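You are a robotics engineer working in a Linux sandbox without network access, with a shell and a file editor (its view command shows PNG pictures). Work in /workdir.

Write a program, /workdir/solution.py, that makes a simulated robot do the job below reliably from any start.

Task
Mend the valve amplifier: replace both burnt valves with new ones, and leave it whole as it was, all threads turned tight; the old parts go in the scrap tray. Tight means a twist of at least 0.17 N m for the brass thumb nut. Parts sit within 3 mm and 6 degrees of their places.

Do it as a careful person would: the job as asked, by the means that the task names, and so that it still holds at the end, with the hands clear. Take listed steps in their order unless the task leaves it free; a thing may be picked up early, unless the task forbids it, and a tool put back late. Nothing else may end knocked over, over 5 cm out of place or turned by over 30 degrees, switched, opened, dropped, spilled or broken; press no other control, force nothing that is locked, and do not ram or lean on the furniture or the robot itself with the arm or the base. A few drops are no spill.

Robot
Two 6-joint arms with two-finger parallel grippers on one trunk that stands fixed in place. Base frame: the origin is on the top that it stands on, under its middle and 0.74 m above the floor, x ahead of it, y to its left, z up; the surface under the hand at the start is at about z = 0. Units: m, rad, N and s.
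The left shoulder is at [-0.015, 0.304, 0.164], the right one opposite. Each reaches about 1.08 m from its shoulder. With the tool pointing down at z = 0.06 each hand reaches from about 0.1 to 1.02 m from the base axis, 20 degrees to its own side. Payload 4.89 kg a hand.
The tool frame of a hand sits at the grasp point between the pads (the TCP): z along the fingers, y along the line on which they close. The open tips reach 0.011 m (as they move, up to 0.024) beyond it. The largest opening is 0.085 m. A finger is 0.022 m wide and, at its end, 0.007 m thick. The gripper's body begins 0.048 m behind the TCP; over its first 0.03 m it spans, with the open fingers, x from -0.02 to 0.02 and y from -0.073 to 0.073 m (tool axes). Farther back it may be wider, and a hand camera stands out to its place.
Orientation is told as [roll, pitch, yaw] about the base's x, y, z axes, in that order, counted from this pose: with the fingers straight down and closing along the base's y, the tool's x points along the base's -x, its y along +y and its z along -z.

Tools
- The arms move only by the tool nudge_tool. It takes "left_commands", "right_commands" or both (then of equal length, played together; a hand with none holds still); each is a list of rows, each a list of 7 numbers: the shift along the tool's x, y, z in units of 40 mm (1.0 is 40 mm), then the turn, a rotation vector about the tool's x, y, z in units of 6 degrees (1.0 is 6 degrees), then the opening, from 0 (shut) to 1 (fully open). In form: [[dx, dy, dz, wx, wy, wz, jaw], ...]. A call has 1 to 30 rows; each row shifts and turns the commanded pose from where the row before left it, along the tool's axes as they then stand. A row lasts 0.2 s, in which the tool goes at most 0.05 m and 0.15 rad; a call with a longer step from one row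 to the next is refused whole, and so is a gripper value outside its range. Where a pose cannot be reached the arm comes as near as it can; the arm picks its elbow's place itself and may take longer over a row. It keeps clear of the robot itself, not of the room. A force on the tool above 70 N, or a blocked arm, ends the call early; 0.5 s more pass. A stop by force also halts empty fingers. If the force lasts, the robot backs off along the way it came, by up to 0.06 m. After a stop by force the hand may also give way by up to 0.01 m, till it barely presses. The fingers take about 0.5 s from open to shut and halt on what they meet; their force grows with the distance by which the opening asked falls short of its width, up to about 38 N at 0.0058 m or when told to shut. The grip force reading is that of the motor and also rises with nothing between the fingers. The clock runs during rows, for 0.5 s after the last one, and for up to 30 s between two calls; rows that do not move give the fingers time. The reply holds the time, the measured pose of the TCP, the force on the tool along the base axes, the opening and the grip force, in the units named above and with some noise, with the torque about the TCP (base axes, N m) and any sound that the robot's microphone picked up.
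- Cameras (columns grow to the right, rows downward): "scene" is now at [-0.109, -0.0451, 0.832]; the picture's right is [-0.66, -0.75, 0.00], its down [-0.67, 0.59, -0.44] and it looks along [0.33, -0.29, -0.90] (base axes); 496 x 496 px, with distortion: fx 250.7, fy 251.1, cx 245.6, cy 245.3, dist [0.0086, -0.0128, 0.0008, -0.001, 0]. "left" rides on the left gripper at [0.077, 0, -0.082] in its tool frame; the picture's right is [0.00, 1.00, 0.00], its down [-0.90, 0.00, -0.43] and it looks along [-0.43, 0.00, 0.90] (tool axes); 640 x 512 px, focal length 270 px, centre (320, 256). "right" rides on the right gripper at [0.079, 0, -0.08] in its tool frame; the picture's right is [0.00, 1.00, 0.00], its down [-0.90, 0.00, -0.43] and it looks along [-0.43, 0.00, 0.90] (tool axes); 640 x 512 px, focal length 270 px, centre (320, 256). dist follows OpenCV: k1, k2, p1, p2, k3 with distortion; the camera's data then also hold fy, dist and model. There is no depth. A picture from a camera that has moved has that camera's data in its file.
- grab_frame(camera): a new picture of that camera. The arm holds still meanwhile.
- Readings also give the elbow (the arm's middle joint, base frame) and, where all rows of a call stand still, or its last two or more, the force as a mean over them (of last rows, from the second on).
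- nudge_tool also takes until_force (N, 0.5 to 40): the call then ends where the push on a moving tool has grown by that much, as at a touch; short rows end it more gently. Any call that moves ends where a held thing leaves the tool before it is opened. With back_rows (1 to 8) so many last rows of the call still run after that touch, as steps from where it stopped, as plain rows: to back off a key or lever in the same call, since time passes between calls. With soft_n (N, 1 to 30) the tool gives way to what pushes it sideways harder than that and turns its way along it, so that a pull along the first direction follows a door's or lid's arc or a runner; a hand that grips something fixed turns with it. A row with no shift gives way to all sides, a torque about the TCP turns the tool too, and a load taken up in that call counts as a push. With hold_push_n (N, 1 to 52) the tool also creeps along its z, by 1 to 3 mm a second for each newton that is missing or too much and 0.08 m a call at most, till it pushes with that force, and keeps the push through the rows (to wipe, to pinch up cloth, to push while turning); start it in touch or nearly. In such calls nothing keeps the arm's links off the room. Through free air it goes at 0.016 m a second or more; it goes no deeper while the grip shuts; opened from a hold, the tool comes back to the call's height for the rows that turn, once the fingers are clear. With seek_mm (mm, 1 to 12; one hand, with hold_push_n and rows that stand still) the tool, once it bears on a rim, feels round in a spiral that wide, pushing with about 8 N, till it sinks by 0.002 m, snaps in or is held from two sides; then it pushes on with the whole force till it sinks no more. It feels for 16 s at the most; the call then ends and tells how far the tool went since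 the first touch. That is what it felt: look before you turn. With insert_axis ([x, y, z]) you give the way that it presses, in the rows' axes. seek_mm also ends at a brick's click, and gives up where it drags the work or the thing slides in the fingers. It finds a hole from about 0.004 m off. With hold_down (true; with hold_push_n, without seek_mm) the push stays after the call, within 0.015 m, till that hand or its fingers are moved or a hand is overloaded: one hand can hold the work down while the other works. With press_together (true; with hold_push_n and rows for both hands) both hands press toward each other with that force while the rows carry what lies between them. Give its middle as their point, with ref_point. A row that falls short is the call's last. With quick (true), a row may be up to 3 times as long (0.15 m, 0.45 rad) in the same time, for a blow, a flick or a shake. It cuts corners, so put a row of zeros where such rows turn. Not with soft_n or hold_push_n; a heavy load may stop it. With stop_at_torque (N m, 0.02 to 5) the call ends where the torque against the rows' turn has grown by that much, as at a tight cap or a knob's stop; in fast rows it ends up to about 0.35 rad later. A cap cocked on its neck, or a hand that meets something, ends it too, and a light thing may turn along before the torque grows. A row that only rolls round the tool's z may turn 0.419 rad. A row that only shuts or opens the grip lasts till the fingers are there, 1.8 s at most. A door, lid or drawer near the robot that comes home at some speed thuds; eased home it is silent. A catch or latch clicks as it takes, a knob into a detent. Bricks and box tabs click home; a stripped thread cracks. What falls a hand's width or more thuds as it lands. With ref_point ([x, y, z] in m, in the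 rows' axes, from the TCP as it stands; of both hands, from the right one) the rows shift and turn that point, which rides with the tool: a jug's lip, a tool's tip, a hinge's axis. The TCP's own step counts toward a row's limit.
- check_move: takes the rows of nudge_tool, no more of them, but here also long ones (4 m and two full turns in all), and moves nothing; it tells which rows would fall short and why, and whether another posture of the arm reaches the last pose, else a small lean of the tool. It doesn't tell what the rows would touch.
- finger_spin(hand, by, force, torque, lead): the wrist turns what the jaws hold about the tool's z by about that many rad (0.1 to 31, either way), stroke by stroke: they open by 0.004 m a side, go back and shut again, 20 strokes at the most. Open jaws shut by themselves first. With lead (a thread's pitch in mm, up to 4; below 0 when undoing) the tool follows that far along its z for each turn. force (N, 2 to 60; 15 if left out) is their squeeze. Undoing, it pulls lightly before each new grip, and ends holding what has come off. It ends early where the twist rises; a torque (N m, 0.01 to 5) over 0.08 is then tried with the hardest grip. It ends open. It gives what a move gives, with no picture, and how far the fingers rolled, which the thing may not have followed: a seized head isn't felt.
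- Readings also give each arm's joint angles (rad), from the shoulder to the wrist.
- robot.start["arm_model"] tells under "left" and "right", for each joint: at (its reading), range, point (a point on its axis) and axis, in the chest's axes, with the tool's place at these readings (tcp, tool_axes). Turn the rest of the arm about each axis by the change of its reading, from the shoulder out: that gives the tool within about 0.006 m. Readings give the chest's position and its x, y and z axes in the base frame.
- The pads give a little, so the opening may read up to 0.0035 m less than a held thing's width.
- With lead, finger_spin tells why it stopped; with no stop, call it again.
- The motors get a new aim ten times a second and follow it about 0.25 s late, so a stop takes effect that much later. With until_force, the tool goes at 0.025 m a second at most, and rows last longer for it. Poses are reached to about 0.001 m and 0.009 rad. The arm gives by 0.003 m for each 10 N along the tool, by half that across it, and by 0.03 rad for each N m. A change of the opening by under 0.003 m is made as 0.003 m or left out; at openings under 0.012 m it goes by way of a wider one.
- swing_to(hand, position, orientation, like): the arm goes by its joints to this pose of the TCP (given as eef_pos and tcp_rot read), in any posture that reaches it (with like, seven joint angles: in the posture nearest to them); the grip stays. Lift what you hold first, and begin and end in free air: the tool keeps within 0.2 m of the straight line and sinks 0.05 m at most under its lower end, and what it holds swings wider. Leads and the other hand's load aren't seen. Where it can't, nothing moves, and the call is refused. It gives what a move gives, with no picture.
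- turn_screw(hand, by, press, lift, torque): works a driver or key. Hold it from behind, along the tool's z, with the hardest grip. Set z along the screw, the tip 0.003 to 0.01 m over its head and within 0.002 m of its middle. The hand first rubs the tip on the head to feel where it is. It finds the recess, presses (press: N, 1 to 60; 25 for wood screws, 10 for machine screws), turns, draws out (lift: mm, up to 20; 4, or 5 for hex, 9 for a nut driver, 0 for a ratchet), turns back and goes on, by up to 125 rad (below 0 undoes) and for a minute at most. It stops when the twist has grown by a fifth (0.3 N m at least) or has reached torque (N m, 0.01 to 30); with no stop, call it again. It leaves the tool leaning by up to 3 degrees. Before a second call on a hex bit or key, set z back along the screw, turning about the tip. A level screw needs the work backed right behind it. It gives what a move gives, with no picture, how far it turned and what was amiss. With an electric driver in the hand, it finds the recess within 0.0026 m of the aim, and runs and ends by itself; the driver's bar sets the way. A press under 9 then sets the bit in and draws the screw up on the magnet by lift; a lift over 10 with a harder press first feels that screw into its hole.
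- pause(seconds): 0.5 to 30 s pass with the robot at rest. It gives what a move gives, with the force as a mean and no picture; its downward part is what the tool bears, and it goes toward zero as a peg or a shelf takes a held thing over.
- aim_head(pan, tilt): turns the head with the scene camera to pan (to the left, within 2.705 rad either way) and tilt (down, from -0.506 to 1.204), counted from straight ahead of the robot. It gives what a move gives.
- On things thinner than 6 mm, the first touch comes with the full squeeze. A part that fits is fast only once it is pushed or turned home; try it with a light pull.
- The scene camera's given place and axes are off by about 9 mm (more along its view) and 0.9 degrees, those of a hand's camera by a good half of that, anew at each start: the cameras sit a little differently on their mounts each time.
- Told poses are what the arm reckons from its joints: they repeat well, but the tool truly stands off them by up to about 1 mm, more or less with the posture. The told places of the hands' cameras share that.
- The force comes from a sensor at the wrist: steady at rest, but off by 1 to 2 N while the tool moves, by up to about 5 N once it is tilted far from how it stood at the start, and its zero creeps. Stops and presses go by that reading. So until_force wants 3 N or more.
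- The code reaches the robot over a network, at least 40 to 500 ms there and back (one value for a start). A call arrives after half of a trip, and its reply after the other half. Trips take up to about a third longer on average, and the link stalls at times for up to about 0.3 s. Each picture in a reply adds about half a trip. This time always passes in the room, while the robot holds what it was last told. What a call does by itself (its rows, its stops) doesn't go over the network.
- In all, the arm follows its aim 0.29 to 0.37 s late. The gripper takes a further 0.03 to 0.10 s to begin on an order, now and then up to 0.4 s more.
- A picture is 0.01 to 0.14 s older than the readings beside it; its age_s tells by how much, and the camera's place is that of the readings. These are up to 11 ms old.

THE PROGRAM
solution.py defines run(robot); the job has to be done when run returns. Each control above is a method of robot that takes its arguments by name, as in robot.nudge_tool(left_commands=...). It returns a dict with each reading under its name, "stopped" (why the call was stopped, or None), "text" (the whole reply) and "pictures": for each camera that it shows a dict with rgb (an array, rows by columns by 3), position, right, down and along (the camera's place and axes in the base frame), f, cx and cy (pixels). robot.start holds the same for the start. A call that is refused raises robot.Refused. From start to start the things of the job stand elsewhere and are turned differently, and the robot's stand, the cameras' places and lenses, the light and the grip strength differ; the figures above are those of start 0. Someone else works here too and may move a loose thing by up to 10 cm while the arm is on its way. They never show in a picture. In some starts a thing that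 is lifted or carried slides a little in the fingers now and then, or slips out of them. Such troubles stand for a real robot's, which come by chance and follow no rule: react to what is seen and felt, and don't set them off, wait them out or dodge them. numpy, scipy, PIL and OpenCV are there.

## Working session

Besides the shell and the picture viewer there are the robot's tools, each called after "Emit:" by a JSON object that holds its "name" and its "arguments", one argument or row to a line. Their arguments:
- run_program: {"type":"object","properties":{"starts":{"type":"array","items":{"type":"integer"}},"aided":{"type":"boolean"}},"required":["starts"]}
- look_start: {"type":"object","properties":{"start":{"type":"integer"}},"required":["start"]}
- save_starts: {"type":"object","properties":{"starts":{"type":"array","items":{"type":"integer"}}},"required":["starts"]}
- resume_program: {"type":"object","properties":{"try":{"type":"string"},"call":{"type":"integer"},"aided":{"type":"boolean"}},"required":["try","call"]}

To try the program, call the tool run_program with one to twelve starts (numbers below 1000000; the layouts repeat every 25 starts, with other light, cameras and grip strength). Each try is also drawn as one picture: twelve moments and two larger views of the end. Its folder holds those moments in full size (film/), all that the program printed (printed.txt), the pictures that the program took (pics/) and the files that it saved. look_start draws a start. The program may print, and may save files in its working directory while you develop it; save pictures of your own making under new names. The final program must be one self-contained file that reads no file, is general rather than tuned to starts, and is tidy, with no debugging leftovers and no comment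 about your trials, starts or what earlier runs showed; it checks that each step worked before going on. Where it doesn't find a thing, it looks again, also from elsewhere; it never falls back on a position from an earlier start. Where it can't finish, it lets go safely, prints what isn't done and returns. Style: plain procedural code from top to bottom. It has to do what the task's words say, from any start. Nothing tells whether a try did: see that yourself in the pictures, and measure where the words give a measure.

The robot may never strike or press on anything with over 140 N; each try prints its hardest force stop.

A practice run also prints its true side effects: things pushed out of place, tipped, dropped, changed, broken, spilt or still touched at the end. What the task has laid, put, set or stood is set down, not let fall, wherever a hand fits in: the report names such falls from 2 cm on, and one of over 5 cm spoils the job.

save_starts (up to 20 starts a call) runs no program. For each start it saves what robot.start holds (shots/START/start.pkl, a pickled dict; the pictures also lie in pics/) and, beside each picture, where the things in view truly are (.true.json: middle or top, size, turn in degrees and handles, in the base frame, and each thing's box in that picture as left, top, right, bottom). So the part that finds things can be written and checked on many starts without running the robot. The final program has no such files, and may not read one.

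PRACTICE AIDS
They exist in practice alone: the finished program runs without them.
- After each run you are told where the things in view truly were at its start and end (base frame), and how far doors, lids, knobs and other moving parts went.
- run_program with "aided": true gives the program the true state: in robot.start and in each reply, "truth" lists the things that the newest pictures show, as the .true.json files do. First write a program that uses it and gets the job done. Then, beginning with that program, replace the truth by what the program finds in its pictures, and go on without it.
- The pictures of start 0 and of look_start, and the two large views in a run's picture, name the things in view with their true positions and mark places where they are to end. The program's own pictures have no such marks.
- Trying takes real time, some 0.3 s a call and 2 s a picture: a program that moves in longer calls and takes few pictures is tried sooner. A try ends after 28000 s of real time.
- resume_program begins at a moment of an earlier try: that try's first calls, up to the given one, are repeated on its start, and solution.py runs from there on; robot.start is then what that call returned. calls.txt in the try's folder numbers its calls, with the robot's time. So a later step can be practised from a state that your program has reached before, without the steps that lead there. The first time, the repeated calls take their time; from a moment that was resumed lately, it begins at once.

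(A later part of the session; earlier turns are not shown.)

```bash
cd /workdir && cat src/g_hand.py
```

```text
# ---------------------------------------------------------------- handling

def has_slipped():
    return reading("finger_gap") < kind_of(holding())["width"] - 0.006


def check_hold():
    if has_slipped():
        raise Trouble(f"the {holding()} has slipped out of the fingers")


def wrist_turn(tool):
    joints = joints_for(tool)
    return np.pi if joints is None else abs(joints[5])


def lying_grip(along, lean, side, turn, offset=0.0, skew=0.0):
    """A grip across a lying valve. A skew one turns the valve as the jaws close."""
    depth = (0.0123 - 0.011 * abs(np.sin(lean)) - 0.027 * abs(side)) / np.cos(lean)
    point = inverse(VALVE["rest"]) @ frame((along - 0.041, 0, 0.0148))
    hand = backed(frame(turn=(0, lean, 0)) @ from_above(0, 0, 0, turn), 0.0236 - depth)
    width = 0.032 if along < 0.045 else 0.0285
    return {"tool": point @ flat(0, offset, 0, skew) @ frame(turn=(side, 0, 0)) @ hand, "held": inverse(point @ hand),
            "gap": (width + 0.022 * abs(np.sin(skew))) / np.cos(skew) + 0.011,
            "handy": along > 0.05 and lean > -0.1 and not skew}


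def standing_grip(name, turn, lean=0.0, along=0.0):
    """A grip from above. It is a handy one if it is upright and in the middle, and has room at the thing's seat."""
    kind = kind_of(name)
    tool = backed(from_above(along, 0, kind["grip"] - 0.0235 + 0.009 * abs(lean), turn, lean), 0.0235)
    handy = not lean and not along
    if handy and name in ("bar", "cage"):
        handy = room_at(place_of("amplifier") @ SEATS[name] @ tool, 0.045, [name, *MOUNTED]) > -0.001
    return {"tool": tool, "held": inverse(tool), "gap": kind["width"] + 0.016, "handy": handy}


def handy_valve_grips(offsets=(0,), places=(0.058,)):
    return [lying_grip(along, lean, side, turn, offset) for offset, side, along, lean, turn in
            product(offsets, (0, 0.22, -0.22), places, (0.15, 0, 0.35, 0.55), (0, np.pi))]


def grips_for(name):
    """The ways to take a thing, in the order of liking, each with the tool's frame in the thing's."""
    if is_lying(name):
        handy = handy_valve_grips((0, 0.0035, -0.0035), (0.058, 0.052, 0.064))
        return handy + [lying_grip(along, lean, side, turn, 0, skew) for skew, side, along, lean, turn in
                        product((0, 0.4, -0.4, 0.7, -0.7), (0, 0.22, -0.22), (0.042, 0.058, 0.022),
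                                (0, -0.3, 0.3, -0.55, 0.55, -0.8, 0.8), (0, np.pi))]
    turns = {"nut": np.arange(6) * np.pi / 6, "valve": (-FLATS, FLATS)}.get(name.split()[0], [0])
    tools = {turn + half: place_of(name) @ standing_grip(name, turn + half)["tool"] for turn in turns for half in (0, np.pi)}
    turns = sorted(tools, key=lambda turn: wrist_turn(tools[turn]) - 500 * min(room_at(tools[turn], 0.045, (name,)), 0.008))
    leans = (0,) if name in MOUNTED else (0, 0.3, -0.3, 0.55, -0.55, 0.75, -0.75)
    places = (0, 0.03, -0.03, 0.06, -0.06) if name == "bar" and name not in MOUNTED else (0,)
    grips = [standing_grip(name, turn, lean, along) for lean, along, turn in product(leans, places, turns)]
    return sorted(grips, key=lambda grip: not grip["handy"])


def was_blocked(tool):
    """Whether something has twice been in the way of the fingers at about this frame."""
    return sum(apart(tool, other)[0] < 0.018 and abs(tool[:3, 1] @ other[:3, 1]) > 0.95 for other in STATE["blocked"]) > 1


def usable_grips(name):
    """The grips that leave the hand room, then those that are tight."""
    tight = []
    for grip in grips_for(name):
        tool = place_of(name) @ grip["tool"]
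        room = -1 if was_blocked(tool) else room_at(tool, grip["gap"], (name,))
        if room > (0.003 if is_lying(name) else 0.001):
            yield grip
        elif room > -0.002:
            tight.append((room, grip))
    yield from (grip for _, grip in sorted(tight, key=lambda item: -item[0]))


def some_of(options):
    """The first few options, then ever fewer of the later ones."""
    return (option for i, option in enumerate(islice(options, 130)) if i < 4 or i & (i - 1) == 0 or i % 24 == 12)


def hover_at(name):
    """Bring the open hand near a thing; returns the grip that it is set for."""
    for grip in some_of(usable_grips(name)):
        if travel(backed(place_of(name) @ grip["tool"], HOVER), grip["gap"]):
            return grip
    raise Trouble(f"the hand cannot get at the {name}")


def close_in(name):
    """Put the open fingers round a thing, after a last look at where it is now. Returns the grip."""
    for _ in range(5):
        grip, view = approach("amplifier" if name in MOUNTED else name, lambda: hover_at(name))
        if "holder" in THINGS and box_distance(middle_of(name), *THINGS["holder"]) < 0.1:
            locate("holder", view)
        goal = place_of(name) @ grip["tool"]
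        if room_at(goal, grip["gap"], (name,)) > -0.002:
            if reach_in(goal):
                short = apply(inverse(measured()), goal[:3, 3])[2]
                return {**grip, "held": shifted(grip["held"], (0, 0, short))}
            slide(backed(goal, HOVER))
            STATE["blocked"].append(goal)
    STATE["blocked"] = STATE["blocked"][-1:]
    raise Trouble(f"the fingers did not get round the {name}")


def take(name, height):
    """Grip a thing and lift it by this height, unless the hand has it already."""
    if holding() == name:
        return
    grip = close_in(name)
    width = set_jaws(0)
    if abs(width - kind_of(name)["width"] - 0.001) > 0.0055:
        set_jaws(grip["gap"])
        slide(backed(STATE["tool"], HOVER))
        raise Trouble(f"the jaws did not close on the {name}")
    if is_lying(name) and grip["handy"] and width > VALVE["width"] + 0.0012:
        grip = {"held": grip["held"] @ END_FOR_END, "handy": False}      # too wide for the glass: this is the base
    if name not in MOUNTED:
        note_vacated(*THINGS[name])
    hold(name, grip["held"])
    STATE["handy"], STATE["blocked"] = grip["handy"], []
    rise(0.02, 0.003)
    check_hold()
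    rise(height - 0.02, 0.012)
    check_hold()


def tool_for(place):
    """The tool frame that brings the held thing to this frame."""
    return place @ inverse(STATE["held"]["grip"])


def carry(place):
    """Take the held thing to a frame through free air; False where there is no way."""
    done = travel(tool_for(place))
    check_hold()
    return done


def height_over(place):
    return measured()[2, 3] - tool_for(place)[2, 3]


def lower(place, first=0.0):
    """Bring the held thing straight down on a frame, slowly from the height of its first touch on.

    Returns how far above that frame it has come to rest.
    """
    if height_over(place) < first + 0.008 or not rise(first + 0.006 - height_over(place), 0.005, until_force=6):
        rise(-0.012 - height_over(place), 0.001, until_force=4)
    check_hold()
    return height_over(place)


def release(place):
    """Let go of the held thing, which stays at this frame, and draw the hand back."""
    name, STATE["held"] = holding(), None
    put(name, place)
    set_jaws(kind_of(name)["width"] + 0.016)
    slide(backed(STATE["tool"], HOVER), 0.012)


def free_spots(name):
    """Frames on the bare bench where a part is out of the way of the work, best first."""
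    kind = kind_of(name)
    extent = apply(kind["rest"], np.vstack([corners(bounds) for bounds in kind["boxes"]]))
    low, high = extent.min(0), extent.max(0)
    tall = high[2] > 0.05
    room, slack = STATE["unsure"].copy(), np.full(GRID.shape[:2], 0.1)
    for other, (place, boxes) in THINGS.items():
        away = box_distance(GRID + 0.01 * UP, place, boxes)
        room = np.minimum(room, away)
        if other in SPARES or other == "tray" and tall:
            slack = np.minimum(slack, away)
    if tall:
        room = np.minimum(room, np.linalg.norm(GRID[..., :2] - FOOT, axis=2) - SHOULDER_SWEEP + 0.01)
    x, y = place_of("amplifier")[:2, 3]
    spots = np.array(list(product(np.arange(0.06, 0.46, 0.01), y + np.arange(-0.4, 0.45, 0.01), np.arange(24) * np.pi / 12)))
    outline = np.array([a + 1j * b for a in np.linspace(low[0], high[0], 12) for b in (low[1], 0, high[1])] + [0.02j, -0.02j])
    points = spots[:, :1] + 1j * spots[:, 1:2] + np.exp(1j * spots[:, 2:]) * outline
    cells = (np.dstack([points.real, points.imag]) - GRID[0, 0, :2]) / 0.004
    room, slack = [sample(np.float32(field), cells).min(1) for field in (room, slack)]
    worth = 2 * np.minimum(room, 0.03) + slack - 0.08 * np.hypot(spots[:, 0] - x, spots[:, 1] - y)
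    order = [i for i in np.argsort(-worth) if room[i] > 0.006]
    return [flat(*spots[i, :2], 0, spots[i, 2]) @ kind["rest"] for i in order[::len(order) // 3000 + 1]]


def set_aside(name, height):
    """Take a part and set it down on the bench, where the hand can take it up again in a handy way."""
    take(name, height)
    THINGS.pop("room for the " + name, None)
    again = handy_valve_grips() if kind_of(name) is VALVE else [standing_grip(name, turn) for turn in (0, np.pi)]
    again = [grip["tool"] for grip in again if grip["handy"]] or [inverse(STATE["held"]["grip"])]
    spots = (spot for spot in free_spots(name) if room_at(tool_for(spot), 0.045, load=load_balls()) > 0.005
             and any(room_at(spot @ tool, 0.045) > 0.007 for tool in again))
    spot = next((spot for spot in some_of(spots) if carry(shifted(spot, 0.04 * UP))), None)
    if spot is None:
        raise Trouble(f"there is no room to set the {name} down")
    measure_held(look())
    if not -0.01 < lower(spot) < 0.008:
        THINGS[f"something {len(THINGS)}"] = (spot, kind_of(name)["boxes"])
        rise(HOVER)
        raise Trouble(f"the bench is not bare where the {name} was to go")
    release(spot)


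def bring_over(seat, height):
    if not carry(shifted(place_of("amplifier") @ seat, UP * height)):
        raise Trouble(f"the {holding()} cannot be brought to the amplifier")


def line_up(seat, height):
    """Bring the held thing to this height over a frame on the amplifier, and look at both."""
    measure_held(approach("amplifier", lambda: bring_over(seat, height))[1])
    check_hold()


def seat_on(seat, clear, first, deep):
    """Lower the held thing over its studs, from the height clear on, till it is less than deep above its seat.

    first is the height at which it meets the studs. Where it catches there, the hand feels for the way.
    """
    line_up(seat, clear)
    settle(tool_for(shifted(place_of("amplifier") @ seat, UP * clear)))
    for turn in (0, 0, 0.012, -0.012, 0.024, -0.024, 0):
        rise(first + 0.007 - height_over(place_of("amplifier") @ seat), 0.005, until_force=8)
        view = look()
        check_hold()
        measure("amplifier", view, place_of("amplifier"))
        measure_held(view)
        place = place_of("amplifier") @ rolled(seat, turn)
        settle(tool_for(shifted(place, UP * (first + 0.006))))
        if lower(place, first) < deep:
            return
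        felt = play([STATE["tool"]] * 2, hold_push_n=8, seek_mm=4)
        check_hold()
        if "sank" in (felt or "") and height_over(place) < deep + 0.002:
            return
        rise(0.003)
    rise(clear - first, 0.008)
    raise Trouble(f"the {holding()} does not go into its place")


def mount(name, seat):
    release(place_of("amplifier") @ seat)
    MOUNTED[name] = seat
```

```bash
cd /workdir && cat src/h_job.py
```

```text
# ---------------------------------------------------------------- the steps of the job

def room_in_dragging(place, grip):
    """The room that the arm has in holding the amplifier when that stands at this frame."""
    before = place_of("amplifier")
    put("amplifier", place)
    room = room_at(place @ grip, 0.08, ("amplifier",))
    put("amplifier", before)
    return room


def transformer_grips(goal):
    """The grips by which the amplifier can be slid to a frame; first those that pull it and need least torque."""
    place = place_of("amplifier")
    step = inverse(place) @ goal
    along, across, _ = apply(step, (0, 0.035, 0)) - (0, 0.035, 0)
    sides = sorted((0.065, -0.065), key=lambda x: abs(0.012 * yaw_of(step) - x * across + 0.054 * along) - 0.7 * x * along)
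    shares = (0, 0.5, 1 + 0.004 / max(apart(place, goal)[0], 0.02))
    for x, lean, turn in product(sides, (0, 0.2, -0.2, 0.4, -0.4, -0.6), (-np.pi / 2, np.pi / 2)):
        grip = from_above(x, 0.089, 0.098, turn, lean)
        if all(room_in_dragging(between(place, goal, share), grip) > 0.002 for share in shares):
            yield grip


def hover_at_transformer(goal):
    """Bring the open hand over a transformer; returns the grip, or None where it cannot get there."""
    return next((grip for grip in transformer_grips(goal) if travel(backed(place_of("amplifier") @ grip, HOVER), 0.08)), None)


def pull_amplifier(goal):
    """Take the amplifier by a transformer and slide it toward a frame; False where the hand cannot get at it."""
    grip, _ = approach("amplifier", lambda: hover_at_transformer(goal))
    if grip is None:
        return False
    before = place_of("amplifier")
    if reach_in(before @ grip) and set_jaws(0) > 0.06:
        slide(between(before, goal, 1 + ARM_GIVE / max(apart(before @ grip, goal @ grip)[0], 0.008)) @ grip, 0.004)
        after = measured() @ inverse(grip)
        put("amplifier", flat(*after[:2, 3], 0, yaw_of(after)))
    set_jaws(0.085)
    slide(backed(STATE["tool"], HOVER), 0.012)
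    if not locate("amplifier", look()):
        find("amplifier")
    STATE["way home"] = inverse(place_of("amplifier")) @ before @ STATE["way home"]
    note_vacated(before, AMPLIFIER["boxes"])
    return True


def drag_amplifier(goals):
    """Slide the amplifier to the first of these frames that the hand can take it to. Returns whether it was moved."""
    goal = next((goal for goal in some_of(goals) if next(transformer_grips(goal), None) is not None), None)
    pulls = 0
    while goal is not None and pulls < 3 and np.any(np.greater(apart(place_of("amplifier"), goal), (0.005, 0.05))):
        if not pull_amplifier(goal):
            break
        pulls += 1
    return pulls > 0


def amplifier_places(around, xs, ys, turns):
    """The frames, so far from a given one, to which the amplifier can slide over free bench, and the room around them."""
    place = place_of("amplifier")
    rim = rectangle(-0.12, 0.12, -0.055, 0.12, 0.02, LIGHTER, 0.012)[:, :3]
    goals = np.array([flat(x, y) @ rolled(around, turn) for x, y, turn in product(xs, ys, turns)])
    own, start = ("amplifier", *MOUNTED), apply(place, rim)
    ends = rim @ goals[:, :3, :3].transpose(0, 2, 1) + goals[:, None, :3, 3]
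    room = np.minimum(room_distance(ends, own), room_distance((start + ends) / 2, own))
    free = np.all(room >= np.minimum(room_distance(start, own), 0.006) - 0.001, axis=1)
    return goals[free], np.minimum(room[free].min(1), 0.014)


def effort(place, goals):
    """How far it is from a frame to each of these, turning included."""
    return np.array([np.dot(apart(place, goal), (1, 0.15)) for goal in goals])


def swept_by(tool, gap):
    """The low balls (x, y, z, radius) of arm and hand at a frame, and of the shoulder on its way there."""
    joints = np.array([joints_for(pose) for pose in (tool, backed(tool, HOVER))])
    turning = [[heading, *joints[1, 1:]] for heading in np.arange(joints[:, 0].min(), 0.8, 0.08)]
    tools, arm, radii, link = arm_balls(np.vstack([joints, *turning]))
    hand = hand_balls(gap)
    balls = [np.c_[arm[i, link >= 1], radii[link >= 1]] for i in (0, 1)] + [np.c_[apply(tools[0], hand[:, :3]), hand[:, 3]]]
    balls = np.vstack(balls + [np.c_[centres[link == 1], radii[link == 1]] for centres in arm[2:]])
    return balls[balls[:, 2] - balls[:, 3] < 0.19]


def nut_room(place):
    """The room that the fingers have for turning the nuts, with the amplifier at this frame."""
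    return min(np.linalg.norm((place @ SEATS[nut])[:2, 3] - FOOT) for nut in NUTS) - SPIN_RADIUS


def make_room(names):
    """Slide the amplifier by the least that lets the arm, whose shoulder swings out low, get at its nuts and these things.

    Returns whether it was moved.
    """
    place, boxes = place_of("amplifier"), model_of("amplifier")["boxes"]
    for name in ("amplifier", *MOUNTED):
        del THINGS[name]
    needs = [[swept_by(place_of(name) @ grip["tool"], grip["gap"]) for grip in islice(some_of(usable_grips(name)), 0, 12, 2)]
             if name in THINGS else [swept_by(from_above(0.26, min(place[1, 3] - 0.27, -0.55), 0.25), 0.085)] for name in names]
    put("amplifier", place)
    goals, leeway = amplifier_places(place, np.arange(-0.04, 0.1, 0.005), np.arange(-0.08, 0.14, 0.005), (-0.24, -0.12, 0, 0.12, 0.24))
    room = np.minimum(np.array([nut_room(goal) for goal in goals]) + 0.005, 0.015)
    for ways in filter(None, needs):
        ways = [balls[box_distance(balls[:, :3], place, boxes) - balls[:, 3] < 0.12] for balls in ways]
        spans = [box_distance((balls[:, :3] - goals[:, None, :3, 3]) @ goals[:, :3, :3], np.eye(4), boxes) - balls[:, 3] for balls in ways]
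        room = np.minimum(room, np.max([span.min(1, initial=1) for span in spans], axis=0))
    return drag_amplifier(goals[np.argsort(0.15 * effort(place, goals) - 0.4 * leeway - room)])


def can_take(name):
    if name not in THINGS:
        return False
    start, place = joints_for(STATE["tool"]), place_of(name)
    return any(room_at(place @ grip["tool"], grip["gap"], (name,)) > 0.001
               and find_path(start, joints_for(backed(place @ grip["tool"], HOVER)), grip["gap"])
               for grip in islice(some_of(usable_grips(name)), 0, 8, 3))


def fetch(name, height):
    """Take a part from the bench in a handy way. Where it lies awkwardly, make room or lay it elsewhere first."""
    if holding() != name and name not in MOUNTED and not can_take(name):
        make_room([name])
    for _ in range(3):
        take(name, height)
        if STATE["handy"]:
            return
        set_aside(name, height)
    raise Trouble(f"the {name} cannot be taken in a handy way")


def find_tray():
    for side in (1, -1):
        survey(side)
        if "tray" in THINGS:
            return
    raise Trouble("the scrap tray is not to be found")


def clear_way_to_spares():
    """Look for the new valves, and make room for the arm to get at them."""
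    find_spares(survey(-1))
    for _ in range(2):
        if (nut_room(place_of("amplifier")) < -0.002 or not all(map(can_take, SPARES))) and make_room(SPARES):
            find_spares(survey(-1))


def find_missing_spares():
    """With the cage off, the arm gets to where it could not look before."""
    for side in (-1, 1):
        if not all(name in THINGS for name in SPARES):
            find_spares(survey(side))
    if not all(name in THINGS for name in SPARES):
        raise Trouble("a new valve is not to be found")


def keep_room_for(name):
    """Keep a place on the bench free for a big part."""
    for spot in free_spots(name)[:1]:
        THINGS["room for the " + name] = (spot, [kind_of(name)["boxes"][0] * [1, 1, 0] + [[0, 0, 0], [0, 0, 0.012]]])


def spin(**how):
    STATE["reply"] = STATE["robot"].finger_spin(hand="right", **how)
    STATE["tool"], STATE["gap"] = measured(), NUT["width"] + 0.016
    return STATE["reply"]["stopped"] or ""


def unscrew(name):
    """Turn a nut off its stud and lift it."""
    close_in(name)
    for _ in range(6):
        stopped = spin(by=-31.0, lead=-1.0)
        if stopped:
            break
    if "come off" not in stopped:
        set_jaws(STATE["gap"])
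        rise(HOVER)
        raise Trouble(f"the {name} did not come off ({stopped})")
    STATE["gap"] = 0
    hold(name, inverse(from_above(0, 0, NUT["grip"])))
    STATE["handy"] = True
    rise(0.03, 0.006)
    check_hold()


def undo_nut(name):
    if name in MOUNTED:
        unscrew(name)
    set_aside(name, 0.04)


def tighten_nut(name):
    """Set a nut on its stud and turn it down till it is tight."""
    if name not in MOUNTED:
        fetch(name, 0.05)
        turns = [rolled(SEATS[name], turn) for turn in np.arange(12) * np.pi / 6]
        seat_on(min(turns, key=lambda seat: wrist_turn(tool_for(place_of("amplifier") @ seat))), 0.04, 0.012, 0.0087)
        STATE["held"], STATE["turned"], MOUNTED[name] = None, 0.0, SEATS[name]
        put(name, place_of("amplifier") @ SEATS[name])
    else:
        close_in(name)
    for _ in range(8):
        stopped = spin(by=31.0, lead=1.0, torque=0.25)
        STATE["turned"] += abs(STATE["reply"].get("fingers rolled", 0))
        if stopped:
            break
        x, y, z = place_of(name)[:3, 3] + UP * 0.001 * max(THREAD_TURNS - STATE["turned"] / (2 * np.pi), 0)
        set_jaws(STATE["gap"])
        settle(from_above(x, y, z + NUT["grip"], yaw_of(STATE["tool"] @ DOWN)))
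    set_jaws(STATE["gap"])
    rise(HOVER, 0.012)
    if "rose to the torque" not in stopped:
        raise Trouble(f"the {name} did not get tight ({stopped})")
    if STATE["turned"] < 0.7 * 2 * np.pi * THREAD_TURNS:
        unscrew(name)
        raise Trouble(f"the {name} went tight too early")


def refit(name, clear, first):
    """Put the bar or the cage back over the studs."""
    fetch(name, clear if name in MOUNTED else 0.05)
    seat_on(SEATS[name], clear, first, 0.003)
    mount(name, SEATS[name])


def burnt_valves():
    """The two valves in the amplifier that have white tops."""
    names = [f"valve {i}" for i in range(len(SOCKETS))]
    for view in views_of(apply(place_of("amplifier"), (0, 0, 0.14)), 0.12):
        tops = [apply(place_of(name), circle(0, 0, 0.079, 0.006, LIGHTER, 16)[:, :3]) for name in names]
        if locate("amplifier", view) and in_sight(view, np.array(tops), []).all():
            light = [np.percentile(sample(view["rgb"], project(view, top))[:, 2], 25) for top in tops]
            order = np.argsort(light)
            if light[order[1]] > 1.6 * light[order[0]]:
                return [names[i] for i in sorted(order[1:])]
    raise Trouble("the burnt valves cannot be told from the good one")


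def scrap_places():
    """Frames in the tray for a valve, lying or nearly so, best first: to one side, and away from the other one."""
    crosswise = abs(STATE["held"]["grip"][2, 2]) < 0.95
    places = []
    for x, y, yaw in product(np.linspace(-0.024, 0.024, 5), np.linspace(-0.04, 0.04, 7), np.arange(24) * np.pi / 12):
        spot = flat(x, y, 0.004, yaw)
        spare = np.min([0.051, 0.071] - np.abs(apply(spot, corners(box(-0.041, 0.041, -0.012, 0.012, 0, 0)))[:, :2]))
        axis = apply(spot, np.linspace((-0.03, 0, 0), (0.03, 0, 0), 5))
        away = np.linalg.norm(axis[:, None] - STATE["scrap"], axis=2).min()
        for tilt in (0,) if crosswise else (0.35, 0.55, 0.75):
            pose = spot @ frame((-0.027, 0, 0), (0, -tilt, 0)) @ frame((0.027, 0, 0)) @ VALVE["rest"]
            if spare > 0.002:
                places.append((min(spare, 0.006) + min(away, 0.04) - 0.015 * tilt, pose, axis))
    return [item[1:] for item in sorted(places, key=lambda item: -item[0])]


def bring_to_tray():
    """Carry the held valve over a free place in the tray; returns that place in the tray's frame, and its axis."""
    places = ((pose, axis) for pose, axis in scrap_places() if room_at(tool_for(place_of("tray") @ pose), 0.045) > 0.003)
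    for pose, axis in islice(places, 12):
        if carry(shifted(place_of("tray") @ pose, 0.05 * UP)):
            return pose, axis
    raise Trouble("the hand cannot get at the tray")


def scrap(name):
    """Pull a burnt valve and lay it in the tray."""
    if name in MOUNTED or holding() or not is_in_tray(name):
        take(name, 0.125 if name in MOUNTED else 0.06)
        if abs(STATE["held"]["grip"][2, 2]) > 0.95:
            hold(name, inverse(from_above(0, 0, VALVE["grip"])))
        (pose, STATE["scrap"]), _ = approach("tray", bring_to_tray)
        place = place_of("tray") @ pose
        slide(tool_for(shifted(place, 0.045 * UP)))
        if lower(place, 0.004) > 0.035:
            rise(HOVER)
            raise Trouble("the valve does not go down into the tray")
        release(place)
        if not locate("tray", look()):
            find("tray")
        if not is_in_tray(name):
            STATE["fallen"] = name
            raise Trouble("the tray was not under the valve any more")
    del THINGS[name]


def place_left_arm(joints, gap):
    """Swing the left arm to a posture, with the right hand up over its own side of the bench, out of the way."""
    if np.abs(np.delete(STATE["reply"]["left_joint angles"], 2) - joints).max() < 0.03:
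        return
    if "amplifier" in THINGS and not any(travel(from_above(x, y, 0.36)) for x, y in STANDS):
        raise Trouble("the right hand cannot make way")
    swing_left(joints, gap)


def fold_left_arm():
    """Stand the left arm upright over its own foot, where it is out of the way."""
    place_left_arm([0.6, 0.0, 0.45, 0.45, np.pi / 2, STATE["reply"]["left_joint angles"][6]], 0.085)


def bring_left_arm():
    mirror = np.diag([1, -1, 1, 1])
    place_left_arm(joints_for(mirror @ backed(rolled(MEETING, np.pi / 2), 0.08) @ mirror), 0.05)
    check_hold()


def hand_over(name):
    """Give the valve, held crosswise, to the left hand, which takes it by its base."""
    across = rolled(MEETING, np.pi / 2)
    slide_left(backed(across, 0.08), 0.05)
    places = [rolled(across @ IN_LEFT_HAND, turn) for turn in (-2.2, -2.5, -1.9)]
    place = next(filter(carry, places), None)
    if place is None:
        raise Trouble("the hands cannot meet")
    measure_held(look())
    settle(tool_for(place))
    check_hold()
    slide_left(across, 0.05)
    play_left([across] * 2, 0)
    if abs(STATE["reply"]["left_finger_gap"] - 0.031) > 0.004:
        play_left([across] * 2, 0.05)
        slide_left(backed(across, 0.08), 0.05)
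        raise Trouble("the left hand did not close on the valve")
    STATE["left holds"] = name
    release(measured("left") @ IN_LEFT_HAND)
    slide(backed(STATE["tool"], 0.05))


def see_pins(name):
    """Have the left hand show the valve's pins; returns the valve's frame in that hand's."""
    slide_left(rolled(MEETING, 2.9), 0)
    put(name, measured("left") @ IN_LEFT_HAND)
    for back in (0.018, 0.035):
        if travel(rolled(place_of(name), np.pi) @ frame((-0.077, 0, -back))):
            place = measure_pins(place_of(name), look())
            if place is not None:
                return inverse(measured("left")) @ rolled(place, np.pi)
    raise Trouble("the valve's pins are not to be seen")


def take_back(name):
    """Have the left hand turn the valve upright, and take it by its top, knowing how its pins stand."""
    in_left = see_pins(name)
    slide_left(MEETING, 0)
    put(name, measured("left") @ in_left)
    grip = from_above(0, 0, VALVE["grip"], -np.copysign(FLATS, wrapped(yaw_of(place_of(name)) - yaw_of(MEETING @ IN_LEFT_HAND))))
    if not travel(backed(place_of(name) @ grip, 0.045), 0.045):
        raise Trouble("the hands cannot meet")
    measure(name, look(), place_of(name), freedom=(0.003, 0.003, 0.002, 0, 0, 0))
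    if not reach_in(place_of(name) @ grip) or abs(set_jaws(0) - VALVE["width"]) > 0.004:
        set_jaws(0.045)
        rise(HOVER)
        raise Trouble("the jaws did not close on the valve's top")
    hold(name, inverse(grip))
    STATE["left holds"] = None
    play_left([MEETING] * 2, 0.05)
    slide_left(backed(MEETING, 0.08), 0.05)
    check_hold()


def push_home(seat):
    """Push the held valve into a socket, trying it a little turned and shifted, till it snaps in."""
    for x, turn in product((0, 0.0015, -0.0015), (0, 0.06, -0.06, 0.12, -0.12, 0.19, -0.19)):
        line_up(shifted(seat, (0, 0.033, 0)), 0.09)
        place = place_of("amplifier") @ seat @ flat(x, 0, 0, turn)
        slide(tool_for(shifted(place, UP * 0.09)))
        settle(tool_for(shifted(place, UP * 0.022)))
        check_hold()
        rise(-0.03, 0.0011, until_force=26)
        check_hold()
        if "snap" in (STATE["reply"].get("heard") or ""):
            return
        rise(0.075, 0.008)
    raise Trouble("the valve does not snap into its socket")


def plug_in(name, socket):
    """Put a new valve into an empty socket."""
    if STATE["left holds"] is None and (holding() is None or abs(STATE["held"]["grip"][2, 2]) < 0.95):
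        if holding() is None:
            fold_left_arm()
        fetch(name, 0.06)
        bring_left_arm()
        hand_over(name)
    if STATE["left holds"]:
        take_back(name)
    seat = min((rolled(SEATS[socket], turn) for turn in (0, np.pi)),
               key=lambda seat: wrist_turn(tool_for(place_of("amplifier") @ seat)))
    push_home(seat)
    mount(name, seat)


def note_fall(name, hand):
    x, y, _ = measured(hand)[:3, 3]
    put(name, flat(x, y, 0, yaw_of(STATE["taken from"][0] @ inverse(kind_of(name)["rest"]))) @ kind_of(name)["rest"])
    STATE["fallen"] = name


def recover():
    """After a mishap: get the hand into free air, and find what has slipped out of a hand."""
    STATE["tool"] = measured()
    if holding() and has_slipped():
        note_fall(holding(), "right")
        STATE["held"] = None
    if STATE["left holds"] and STATE["reply"]["left_finger_gap"] < 0.02:
        note_fall(STATE["left holds"], "left")
        STATE["left holds"] = None
    if STATE["tool"][2, 3] < 0.25:
        rise(0.05, 0.012)
    if STATE["fallen"]:
        find_fallen(STATE["fallen"])
        STATE["fallen"] = None


def attempt(step, *what):
    """Do a step, and after a mishap go on with it from where things are."""
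    for count in range(6):
        try:
            if count:
                recover()
            return step(*what)
        except (Trouble, STATE["robot"].Refused) as trouble:
            print(f"{step.__name__}: {trouble}")
    raise Trouble(f"{step.__name__} failed again and again")


def let_go():
    """Set down what the hands hold, on a free place or else on whatever is under it."""
    try:
        if STATE["left holds"]:
            take_back(STATE["left holds"])
        if holding() and kind_of(holding()) is VALVE:
            scrap(holding())
        elif holding():
            set_aside(holding(), 0.05)
    except (Trouble, STATE["robot"].Refused):
        if holding():
            rise(0.03 - STATE["tool"][2, 3], 0.004, until_force=5)
            release(measured() @ STATE["held"]["grip"])


def get_ready():
    attempt(fold_left_arm)
    attempt(find_amplifier)
    attempt(find_tray)
    attempt(clear_way_to_spares)
    for name in ("cage", "bar"):
        keep_room_for(name)


def open_amplifier():
    for nut in NUTS:
        attempt(undo_nut, nut)
    attempt(set_aside, "cage", 0.13)
    attempt(set_aside, "bar", 0.05)


def swap_valves():
    attempt(find_missing_spares)
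    burnt = attempt(burnt_valves)
    for valve in burnt:
        attempt(scrap, valve)
    for spare, socket in zip(SPARES, burnt):
        attempt(plug_in, spare, socket)
    attempt(fold_left_arm)


def close_amplifier():
    attempt(refit, "bar", 0.06, 0.029)
    attempt(refit, "cage", 0.13, 0.0165)
    for nut in NUTS:
        attempt(tighten_nut, nut)


def slide_amplifier_back():
    steps = np.arange(-0.035, 0.036, 0.005)
    for _ in range(2):
        home = place_of("amplifier") @ STATE["way home"]
        if np.any(np.greater(apart(place_of("amplifier"), home), (0.035, 0.35))):
            goals, leeway = amplifier_places(home, steps, steps, (-0.1, 0, 0.1))
            attempt(drag_amplifier, goals[np.argsort(effort(home, goals) - leeway)][::4])
    if np.any(np.greater(apart(np.eye(4), STATE["way home"]), (0.045, 0.5))):
        raise Trouble("the amplifier does not go back to its place")


def draw_hand_back():
    rise(0.05)
    any(map(travel, sorted([from_above(0.3, y, 0.4) for y in (-0.3, -0.2, -0.1)], key=lambda tool: -room_at(tool, 0.085))))


def run(robot):
    STATE.update({"robot": robot, "reply": robot.start, "gap": 0.085, "fix": np.eye(4),
                  "held": None, "left holds": None, "fallen": None, "turned": 0.0, "way home": np.eye(4),
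                  "clutter": np.ones(GRID.shape[:2], np.float32), "vacated": False, "blocked": [], "scrap": np.zeros((1, 3))})
    STATE.update({"tool": measured(), "first view": view_of(robot.start["pictures"]["right"], True)})
    THINGS.update(trunk=TRUNK, neck=NECK)
    put_leaflet(0.435)
    to_do = [get_ready, open_amplifier, swap_valves, close_amplifier, slide_amplifier_back, draw_hand_back]
    try:
        while to_do:
            to_do[0]()
            to_do.pop(0)
        print("The amplifier is mended.")
    except Trouble as trouble:
        print(f"Stopped: {trouble}. Not done:", ", ".join(part.__name__.replace("_", " ") for part in to_do))
        let_go()
```

```bash
cd /workdir && cat src/dev.py tmp/inj.py tmp/r1.py tmp/base.py tmp/lg.sh tmp/mock.py tmp/ed.py
```

```text
# ---------------------------------------------------------------- DEV ONLY
import pickle, time, sys, traceback
np.set_printoptions(precision=4, suppress=True, linewidth=250)
_LOG = open('log.txt', 'w'); _N = [0, 0]
def log(*a):
    print(*a, file=_LOG, flush=True)
def brief(r, h='right'):
    ex = {k: v for k, v in r.items() if not k.startswith(('left', 'right', 'chest', 'head', 'stop')) and k not in ('text', 'pictures', 'truth', 'clock', 'arm_model') and v}
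    return f"t={r['clock']:.1f} {h[0]} p={r[h+'_eef_pos']} rpy={r[h+'_tcp_rot']} F={r[h+'_contact_force']} gap={r[h+'_finger_gap']} {(r['stopped'] or '')[:200]} {ex or ''}"
def _stack():
    f = sys._getframe(2); names = []
    while f and f.f_code.co_name not in ('run', '_run', 'get_ready', 'open_amplifier', 'swap_valves', 'close_amplifier'):
        if not f.f_code.co_name.startswith(('<', '_', 'attempt', 'play')): names.append(f.f_code.co_name)
        f = f.f_back
    return '/'.join(names[::-1])
def _state():
    return {'THINGS': dict(THINGS), 'MOUNTED': dict(MOUNTED), 'STATE': {k: v for k, v in STATE.items() if k not in ('robot', 'reply', 'dev', 'first view', 'bench views', 'clutter', 'unsure')}}
class Spy:
    def __init__(s, robot):
        s.r = robot; s.start = robot.start; s.Refused = robot.Refused
    def __getattr__(s, name):
        def call(**k):
            _N[0] += 1; where = _stack()
            try: r = getattr(s.r, name)(**k)
            except s.Refused as e:
                log(_N[0], where, name, 'REFUSED', e); raise
            odd = [l for l in r['text'].split('\n') if 'leant' in l or 'out of reach' in l or 'touch' in l and 'first touch' not in l and not l.startswith('stopped')]
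            if odd and name != 'check_move': log('   ODD', odd); _print(_N[0], where, str(odd)[:170])
            if name == 'check_move':
                if 'short' in r['text']: log(_N[0], where, 'CHECK', r['text'][:200])
            elif name == 'grab_frame':
                _N[1] += 1; cam = k['camera']
                d = dict(r['pictures'][cam]); d['truth'] = r.get('truth'); d.update(_state()); d['where'] = where
                d['read'] = {a: v for a, v in STATE['reply'].items() if a not in ('pictures', 'text', 'truth')}
                pickle.dump(d, open(f'v{_N[1]:03d}_{cam}.pkl', 'wb')); log(_N[0], where, f'PICTURE v{_N[1]:03d}'); STATE['truth'] = r.get('truth')
            else:
                rows = k.get('right_commands') or k.get('left_commands') or []
                log(_N[0], where, name[:6], len(rows), {a: v for a, v in k.items() if 'commands' not in a} or '', brief(r, 'left' if 'left_commands' in k else 'right'))
                if r.get('heard') and r['heard'] not in ('pop', 'snap'): print(f"{_N[0]} {where} heard {r['heard']}"[:150])
            pickle.dump({**_state(), 'maps': {k: STATE.get(k) for k in ('clutter', 'unsure')} if name == 'grab_frame' else None}, open(f's{_N[0]:03d}.pkl', 'wb')) if name == 'grab_frame' else None
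            return r
        return call
_fit = fit
def fit(views, model, place, *a, **k):
    now, share = _fit(views, model, place, *a, **k); d = inverse(place) @ now
    log('     fit', _stack(), f'share {share:.2f} n {len(STATE["dev"][1]) if "dev" in STATE else 0} moved mm', (d[:3, 3] * 1e3).round(1), 'deg', np.degrees(turn_of(d)).round(1), 'at', now[:3, 3], round(np.degrees(yaw_of(now)), 1))
    return now, share
_matches = matches
def matches(name, *a, **k):
    m = _matches(name, *a, **k); log('     matches', name, [(round(float(s), 2), p[:2, 3].round(3).tolist()) for s, p in m]); return m
_attempt = attempt
def attempt(step, *what):
    log('==', step.__name__, str(what)[:40].replace('\n', ' '), 'cpu', round(time.process_time())); pickle.dump({**_state(), 'maps': {k: STATE.get(k) for k in ('clutter', 'unsure')}}, open(f'a{_N[0]:03d}.pkl', 'wb'))
    return _attempt(step, *what)
_recover = recover
def recover():
    log('== RECOVER'); _recover()
_print = print
def print(*a, **k):
    _print(*a, **k)
    if 'file' not in k: _print('PRINT', *a, file=_LOG, flush=True)
_run = run
def run(robot):
    try: _run(Spy(robot))
    except Exception:
        log(traceback.format_exc()); print('EXC', traceback.format_exc().splitlines()[-1])
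    log('END cpu', round(time.process_time()))


# ---------------------------------------------------------------- DEV: resume + injected slip
def restore(robot, path):
    d = pickle.load(open(path, 'rb')); THINGS.update(d['THINGS']); MOUNTED.update(d['MOUNTED']); STATE.update(d['STATE']); STATE.update(d['maps'])
    STATE.update({'robot': robot, 'reply': robot.start, 'bench views': []})
class Slip:
    """open the jaws for a moment in the nth nudge call whose stack ends like this, from row k on"""
    def __init__(s, robot, where, nth, k):
        s.r = robot; s.start = robot.start; s.Refused = robot.Refused; s.where, s.nth, s.k = where, nth, k
    def __getattr__(s, name): return getattr(s.r, name)
    def nudge_tool(s, **k):
        if 'right_commands' in k and holding() and s.where in _stack():
            s.nth -= 1
            if s.nth == 0:
                rows = [list(r) for r in k['right_commands']]; w = (float(reading('finger_gap')) + 0.012) / 0.085
                rows = rows[:s.k + 3] if s.k >= 0 else rows[:25] + [[0] * 7 for _ in range(3)]
                for r in rows[-3:]: r[6] = w
                s.r.nudge_tool(right_commands=rows); log('INJECTED', _stack())
                r = s.r.nudge_tool(right_commands=[[0] * 7] * 2); r = dict(r); r['stopped'] = 'the held thing left the tool'; return r
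        return s.r.nudge_tool(**k)
def tell(word):
    for t in STATE.get('truth') or []:
        if word in t['name'] and 'centre' in t and 'ampl' not in t['name']: _print('   true', t['name'], apply(inverse(place_of('amplifier')), t['centre']).round(3), t['yaw'], t['tilt'])
def run(robot):
    restore(Slip(Spy(robot), 'scrap/take/rise', 1, -1), '/workdir/runs/029_start29/a132.pkl')
    try: scrap('valve 0')
    except Trouble as e: print(e)
    STATE['tool'] = measured(); STATE['held'] = None; rise(0.08); look(); tell('valve')
import pickle,glob,os,sys,time
for f in ('a_head','b_arm','c_move','d_see','e_things','f_find','g_hand','h_job'):
    if os.path.exists(f'/workdir/src/{f}.py'): exec(open(f'/workdir/src/{f}.py').read())
np.set_printoptions(precision=4,suppress=True,linewidth=200)
STATE['fix']=np.eye(4); STATE['held']=None
def L(f): return pickle.load(open(f,'rb'))
def V(f):
    d=L(f); STATE['reply']=d['read']; v=view_of(d,'scene' not in f and 'left' not in f); v['truth']=d['truth']; v['name']=f; v['tool']=measured(); v['read']=d['read']; return v
def TR(s):
    T=[]
    for f in glob.glob(f'/workdir/sv/{s}/*.pkl'):
        for t in L(f)['truth']:
            if 'centre' in t and not any(t['name']==o['name'] and np.linalg.norm(np.subtract(t['centre'],o['centre']))<.015 for o in T): T.append(t)
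    return T
def amp_true(T):
    c=[t for t in T if t['name']=='valve cage'][0]; return flat(*c['centre'][:2],0,np.radians(c['yaw']))
def show(views,sc=1,crop=None,cols=2,out='tmp/a.png',dev=True):
    ims=[]; k=0; found,miss,trust=STATE['dev']
    for v in views:
        im=cv2.resize(np.uint8(v['rgb'][:,:,::-1]*(0.6+0.4*v['open'][...,None])),None,fx=sc,fy=sc,interpolation=cv2.INTER_CUBIC); k=0
        for w,pts,px,n,st in found:
            if w is v:
                for p,nn,m,t in zip(px,n,miss[k:],trust[k:]):
                    q=(p+nn*m+.5)*sc-.5; cv2.circle(im,tuple(int(round(a*16)) for a in q),16,(0,255,0) if abs(m)<1.3 and t>.1 else (0,0,255),-1,16,4)
            k+=len(pts)
        if crop: im=im[int(crop[1]*sc):int(crop[3]*sc),int(crop[0]*sc):int(crop[2]*sc)]
        ims.append(im)
    if out is None: return ims
    sheet(ims,cols,out)
def sheet(ims,cols,out='tmp/a.png'):
    H=max(i.shape[0] for i in ims); W=max(i.shape[1] for i in ims)
    ims=[cv2.copyMakeBorder(i,0,H-i.shape[0],0,W-i.shape[1],0) for i in ims]
    while len(ims)%cols: ims.append(ims[0]*0)
    cv2.imwrite(out,np.vstack([np.hstack(ims[i:i+cols]) for i in range(0,len(ims),cols)]))
def W(run,n,cam='right'):
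    """a view of a logged run, with the state as it was"""
    d=L(glob.glob(f'/workdir/runs/{run}/v{n:03d}_*.pkl')[0]); THINGS.clear(); THINGS.update(d['THINGS']); MOUNTED.clear(); MOUNTED.update(d['MOUNTED']); STATE.update(d['STATE'])
    return V(glob.glob(f'/workdir/runs/{run}/v{n:03d}_*.pkl')[0])
def zoom(v,point,s,out=360,gamma=1,pts=None,label=None):
    c=project(v,np.array(point,float)); k=out/(2*s); A=np.float32([[k,0,out/2-k*c[0]],[0,k,out/2-k*c[1]]])
    im=cv2.warpAffine(np.uint8(255*(v['rgb'][:,:,::-1]/255)**gamma),A,(out,out),flags=cv2.INTER_CUBIC)
    if pts is not None:
        for q in project(v,np.array(pts))@A[:,:2].T+A[:,2]: cv2.circle(im,tuple(int(round(a*16)) for a in q),14,(0,255,0),-1,16,4)
    if label: cv2.putText(im,str(label),(4,16),0,.5,(255,255,255),1)
    return im
def near(v,word,p):
    return min([t for t in v['truth'] if word in t['name'] and 'centre' in t and 'holder' not in t['name']],key=lambda t:np.linalg.norm(np.subtract(t['centre'],p)))
#!/bin/bash
# lg.sh run from-pattern nth [to-pattern]
f=runs/$1/log.txt
sed -n "$2,$3p" $f | sed -e 's/stopped in row \([0-9]*\) (right hand): the force on the tool changed by as much as was asked.*/TOUCH row \1/' -e 's/nudge_ //' -e "s/{'until_force': \([0-9.]*\)}/uf\1/" -e 's/ deg / /' -e 's/moved mm //' -e 's/  */ /g' | grep -v '/look [0-9]* t=' | cut -c1-${4:-260}
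import warnings; warnings.simplefilter('ignore')
exec(open('/workdir/tmp/base.py').read())
M=np.diag([1.,-1,1,1])
class Bot:
    class Refused(Exception): pass
    def __init__(s,st):
        s.start=st; s.r=dict(st); STATE['reply']=st; s.T={h:measured(h) for h in('left','right')}; s.t=0; s.worst=(9,'')
    def nudge_tool(s,right_commands=None,left_commands=None,**o):
        h='right' if right_commands else 'left'; rows=right_commands or left_commands
        for r in rows:
            assert np.linalg.norm(r[:3])*.04<.0501 and np.linalg.norm(r[3:6])*np.radians(6)<.1501,r
            s.T[h]=s.T[h]@frame(np.array(r[:3])*.04,np.array(r[3:6])*np.radians(6))
        T=s.T[h]; q=joints_for(T if h=='right' else M@T@M); s.t+=.2*len(rows)+.7
        s.r=dict(s.r); s.r[h+'_eef_pos']=T[:3,3].copy(); s.r[h+'_tcp_rot']=Rotation.from_matrix((T@inverse(DOWN))[:3,:3]).as_euler('xyz')
        if q is None: print('   unreachable',h,T[:3,3])
        else: s.r[h+'_joint angles']=np.insert(q,2,0)
        g=rows[-1][6]*.085
        if g==0:
            if h=='left': g=.031
            elif False: pass
            elif holding(): g=kind_of(holding())['width']
            else:
                n=min((n for n in THINGS if n.split()[0] in KINDS and 'width' in kind_of(n)),key=lambda n:box_distance(apply(T,(0,0,.018)),*THINGS[n]) if n!='amplifier' else box_distance(apply(T,(0,0,.012)),*THINGS[n])+.003); g=kind_of(n)['width']
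        s.r[h+'_finger_gap']=g; s.r['stopped']=None; s.r['heard']='snap'; s.r['text']=''; return s.r
    def check_move(s,**o): return {'text':''}
    def finger_spin(s,by,**o):
        s.r=dict(s.r); s.r['stopped']='come off rose to the torque'; s.r['fingers rolled']=38; s.r['right_finger_gap']=.025 if by<0 else .04; return s.r
def look(): STATE['looks']+=1
def lower(p,f=0):
    slide(tool_for(p)); return 0
def locate(*a): return True
def measure(*a,**k): return True
def measure_pins(p,v): return p
def measure_held(*a): pass
def find(n): pass
def burnt_valves(): return ['valve 0','valve 2']
def get_ready():
    fold_left_arm()
    s=STATE['s']; T=TR(s); amp,STATE['fix']=L(f'/workdir/tmp/cal_{s}.pkl'); MOUNTED.update(SEATS); put('amplifier',amp); STATE['home']=amp
    k=0
    for t in T:
        p=flat(*t['centre'][:2],0,np.radians(t.get('yaw',0)))
        if t['name']=='scrap tray': put('tray',p)
        if t['name']=='valve holder': put('holder',p)
        if t['name']=='amplifier leaflet': put_leaflet(0.4365 if t['centre'][0]<.56 else .4865)
        if t['name']=='valve' and t['centre'][2]<.03: put(SPARES[k],L('/workdir/tmp/lying.pkl')[s][k]@VALVE['rest']); k+=1
    r=STATE['reply']; vs=[V(f) for f in sorted(glob.glob(f'/workdir/sv/{s}/high*.pkl')+glob.glob(f'/workdir/sv/{s}/sur*.pkl'))]; STATE['reply']=r
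    STATE['bench views']=vs=[without_amplifier(v) for v in vs]; map_bench(vs)
    travel(from_above(amp[0,3]+.05,amp[1,3],.44,0))
    ok=[can_take(n) for n in SPARES]; print('  can take',ok)
    for _ in range(2):
      if nut_room(place_of('amplifier'))<-.002 or not all(map(can_take,SPARES)):
        make_room(SPARES); print('  dragged',place_of('amplifier')[:2,3]-amp[:2,3],round(np.degrees(wrapped(yaw_of(place_of('amplifier'))-yaw_of(amp)))),[can_take(n) for n in SPARES])
    for name in ("cage", "bar"):
        for spot in free_spots(name)[:1]:
            THINGS["room for the " + name] = (spot, [kind_of(name)["boxes"][0] * [1, 1, 0] + [[0, 0, 0], [0, 0, 0.012]]])
def let_go(): pass
ARM_GIVE=0
_mr=make_room
def make_room(n):
    a=place_of('amplifier'); r=_mr(n)
    if len(n)==1: print('  LATE drag',n,r,apart(a,place_of('amplifier')))
    return r
def attempt(step,*w):
    t=time.time(); r=step(*w)
    if time.time()-t>6: print('  slow',step.__name__,w,round(time.time()-t))
    if step is burnt_valves: STATE['shot']=plan()
    return r
_ci=close_in
def close_in(name,*a):
    g=_ci(name,*a)
    if name in SPARES and not g['handy'] or not g['handy'] and name not in MOUNTED: print('  grip',name,'handy' if g['handy'] else 'AWKWARD',round(g['gap'],3),'room',round(room_at(place_of(name)@g['tool'],g['gap'],(name,)),4))
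    return g
def plan():
    im=np.dstack([np.uint8(np.where(STATE['clutter']<=0,90,np.where(STATE['unsure']<=0,190,255)))]*3)
    for n,(p,b) in THINGS.items():
        d=np.minimum(box_distance(GRID+.01*UP,p,b),box_distance(GRID+.002*UP,p,b))<=0.001
        im[d]={'amplifier':(60,60,160),'tray':(0,180,0),'cage':(0,0,0),'bar':(0,120,255),'nut':(0,220,220),'spare':(255,0,0),'holder':(100,170,220)}.get(n.split()[0],(160,120,160))
    im[np.linalg.norm(GRID[...,:2]-FOOT,axis=2)<.07]=(200,160,90)
    y=int((STATE['home'][1,3]+1.2)/.004); im=im[max(y-110,0):y+110,20:160]
    im=cv2.resize(np.ascontiguousarray(im.transpose(1,0,2)[::-1,::-1]),None,fx=1.7,fy=1.7,interpolation=0); cv2.putText(im,str(STATE['s']),(5,20),0,.7,(0,0,255),2); return im
if __name__=='__main__':
  for s in map(int,sys.argv[1:]):
    STATE.clear(); THINGS.clear(); MOUNTED.clear(); STATE.update(s=s,looks=0); t=time.time()
    b=Bot(L(f'/workdir/shots/{s}/start.pkl')); print(s)
    try: run(b); print('  end home',np.round(apart(STATE['home'],place_of('amplifier')),3),round(b.t),'sim s',STATE['looks'],'looks',round(time.time()-t),'cpu')
    except Trouble as e: print('  FAIL',e)
    cv2.imwrite(f'/workdir/tmp/plan_{s}.png',STATE.get('shot',plan()))
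def sub(f,a,b,n=1):
    f='/workdir/src/'+f+'.py'; s=open(f).read(); assert a in s,(f,a); open(f,'w').write(s.replace(a,b) if n==0 else s.replace(a,b,n))
def cut(f,a,z,b):
    """replace from the start of a up to (not including) z"""
    f='/workdir/src/'+f+'.py'; s=open(f).read(); i=s.index(a); j=s.index(z,i+1) if z else len(s); open(f,'w').write(s[:i]+b+s[j:])
```

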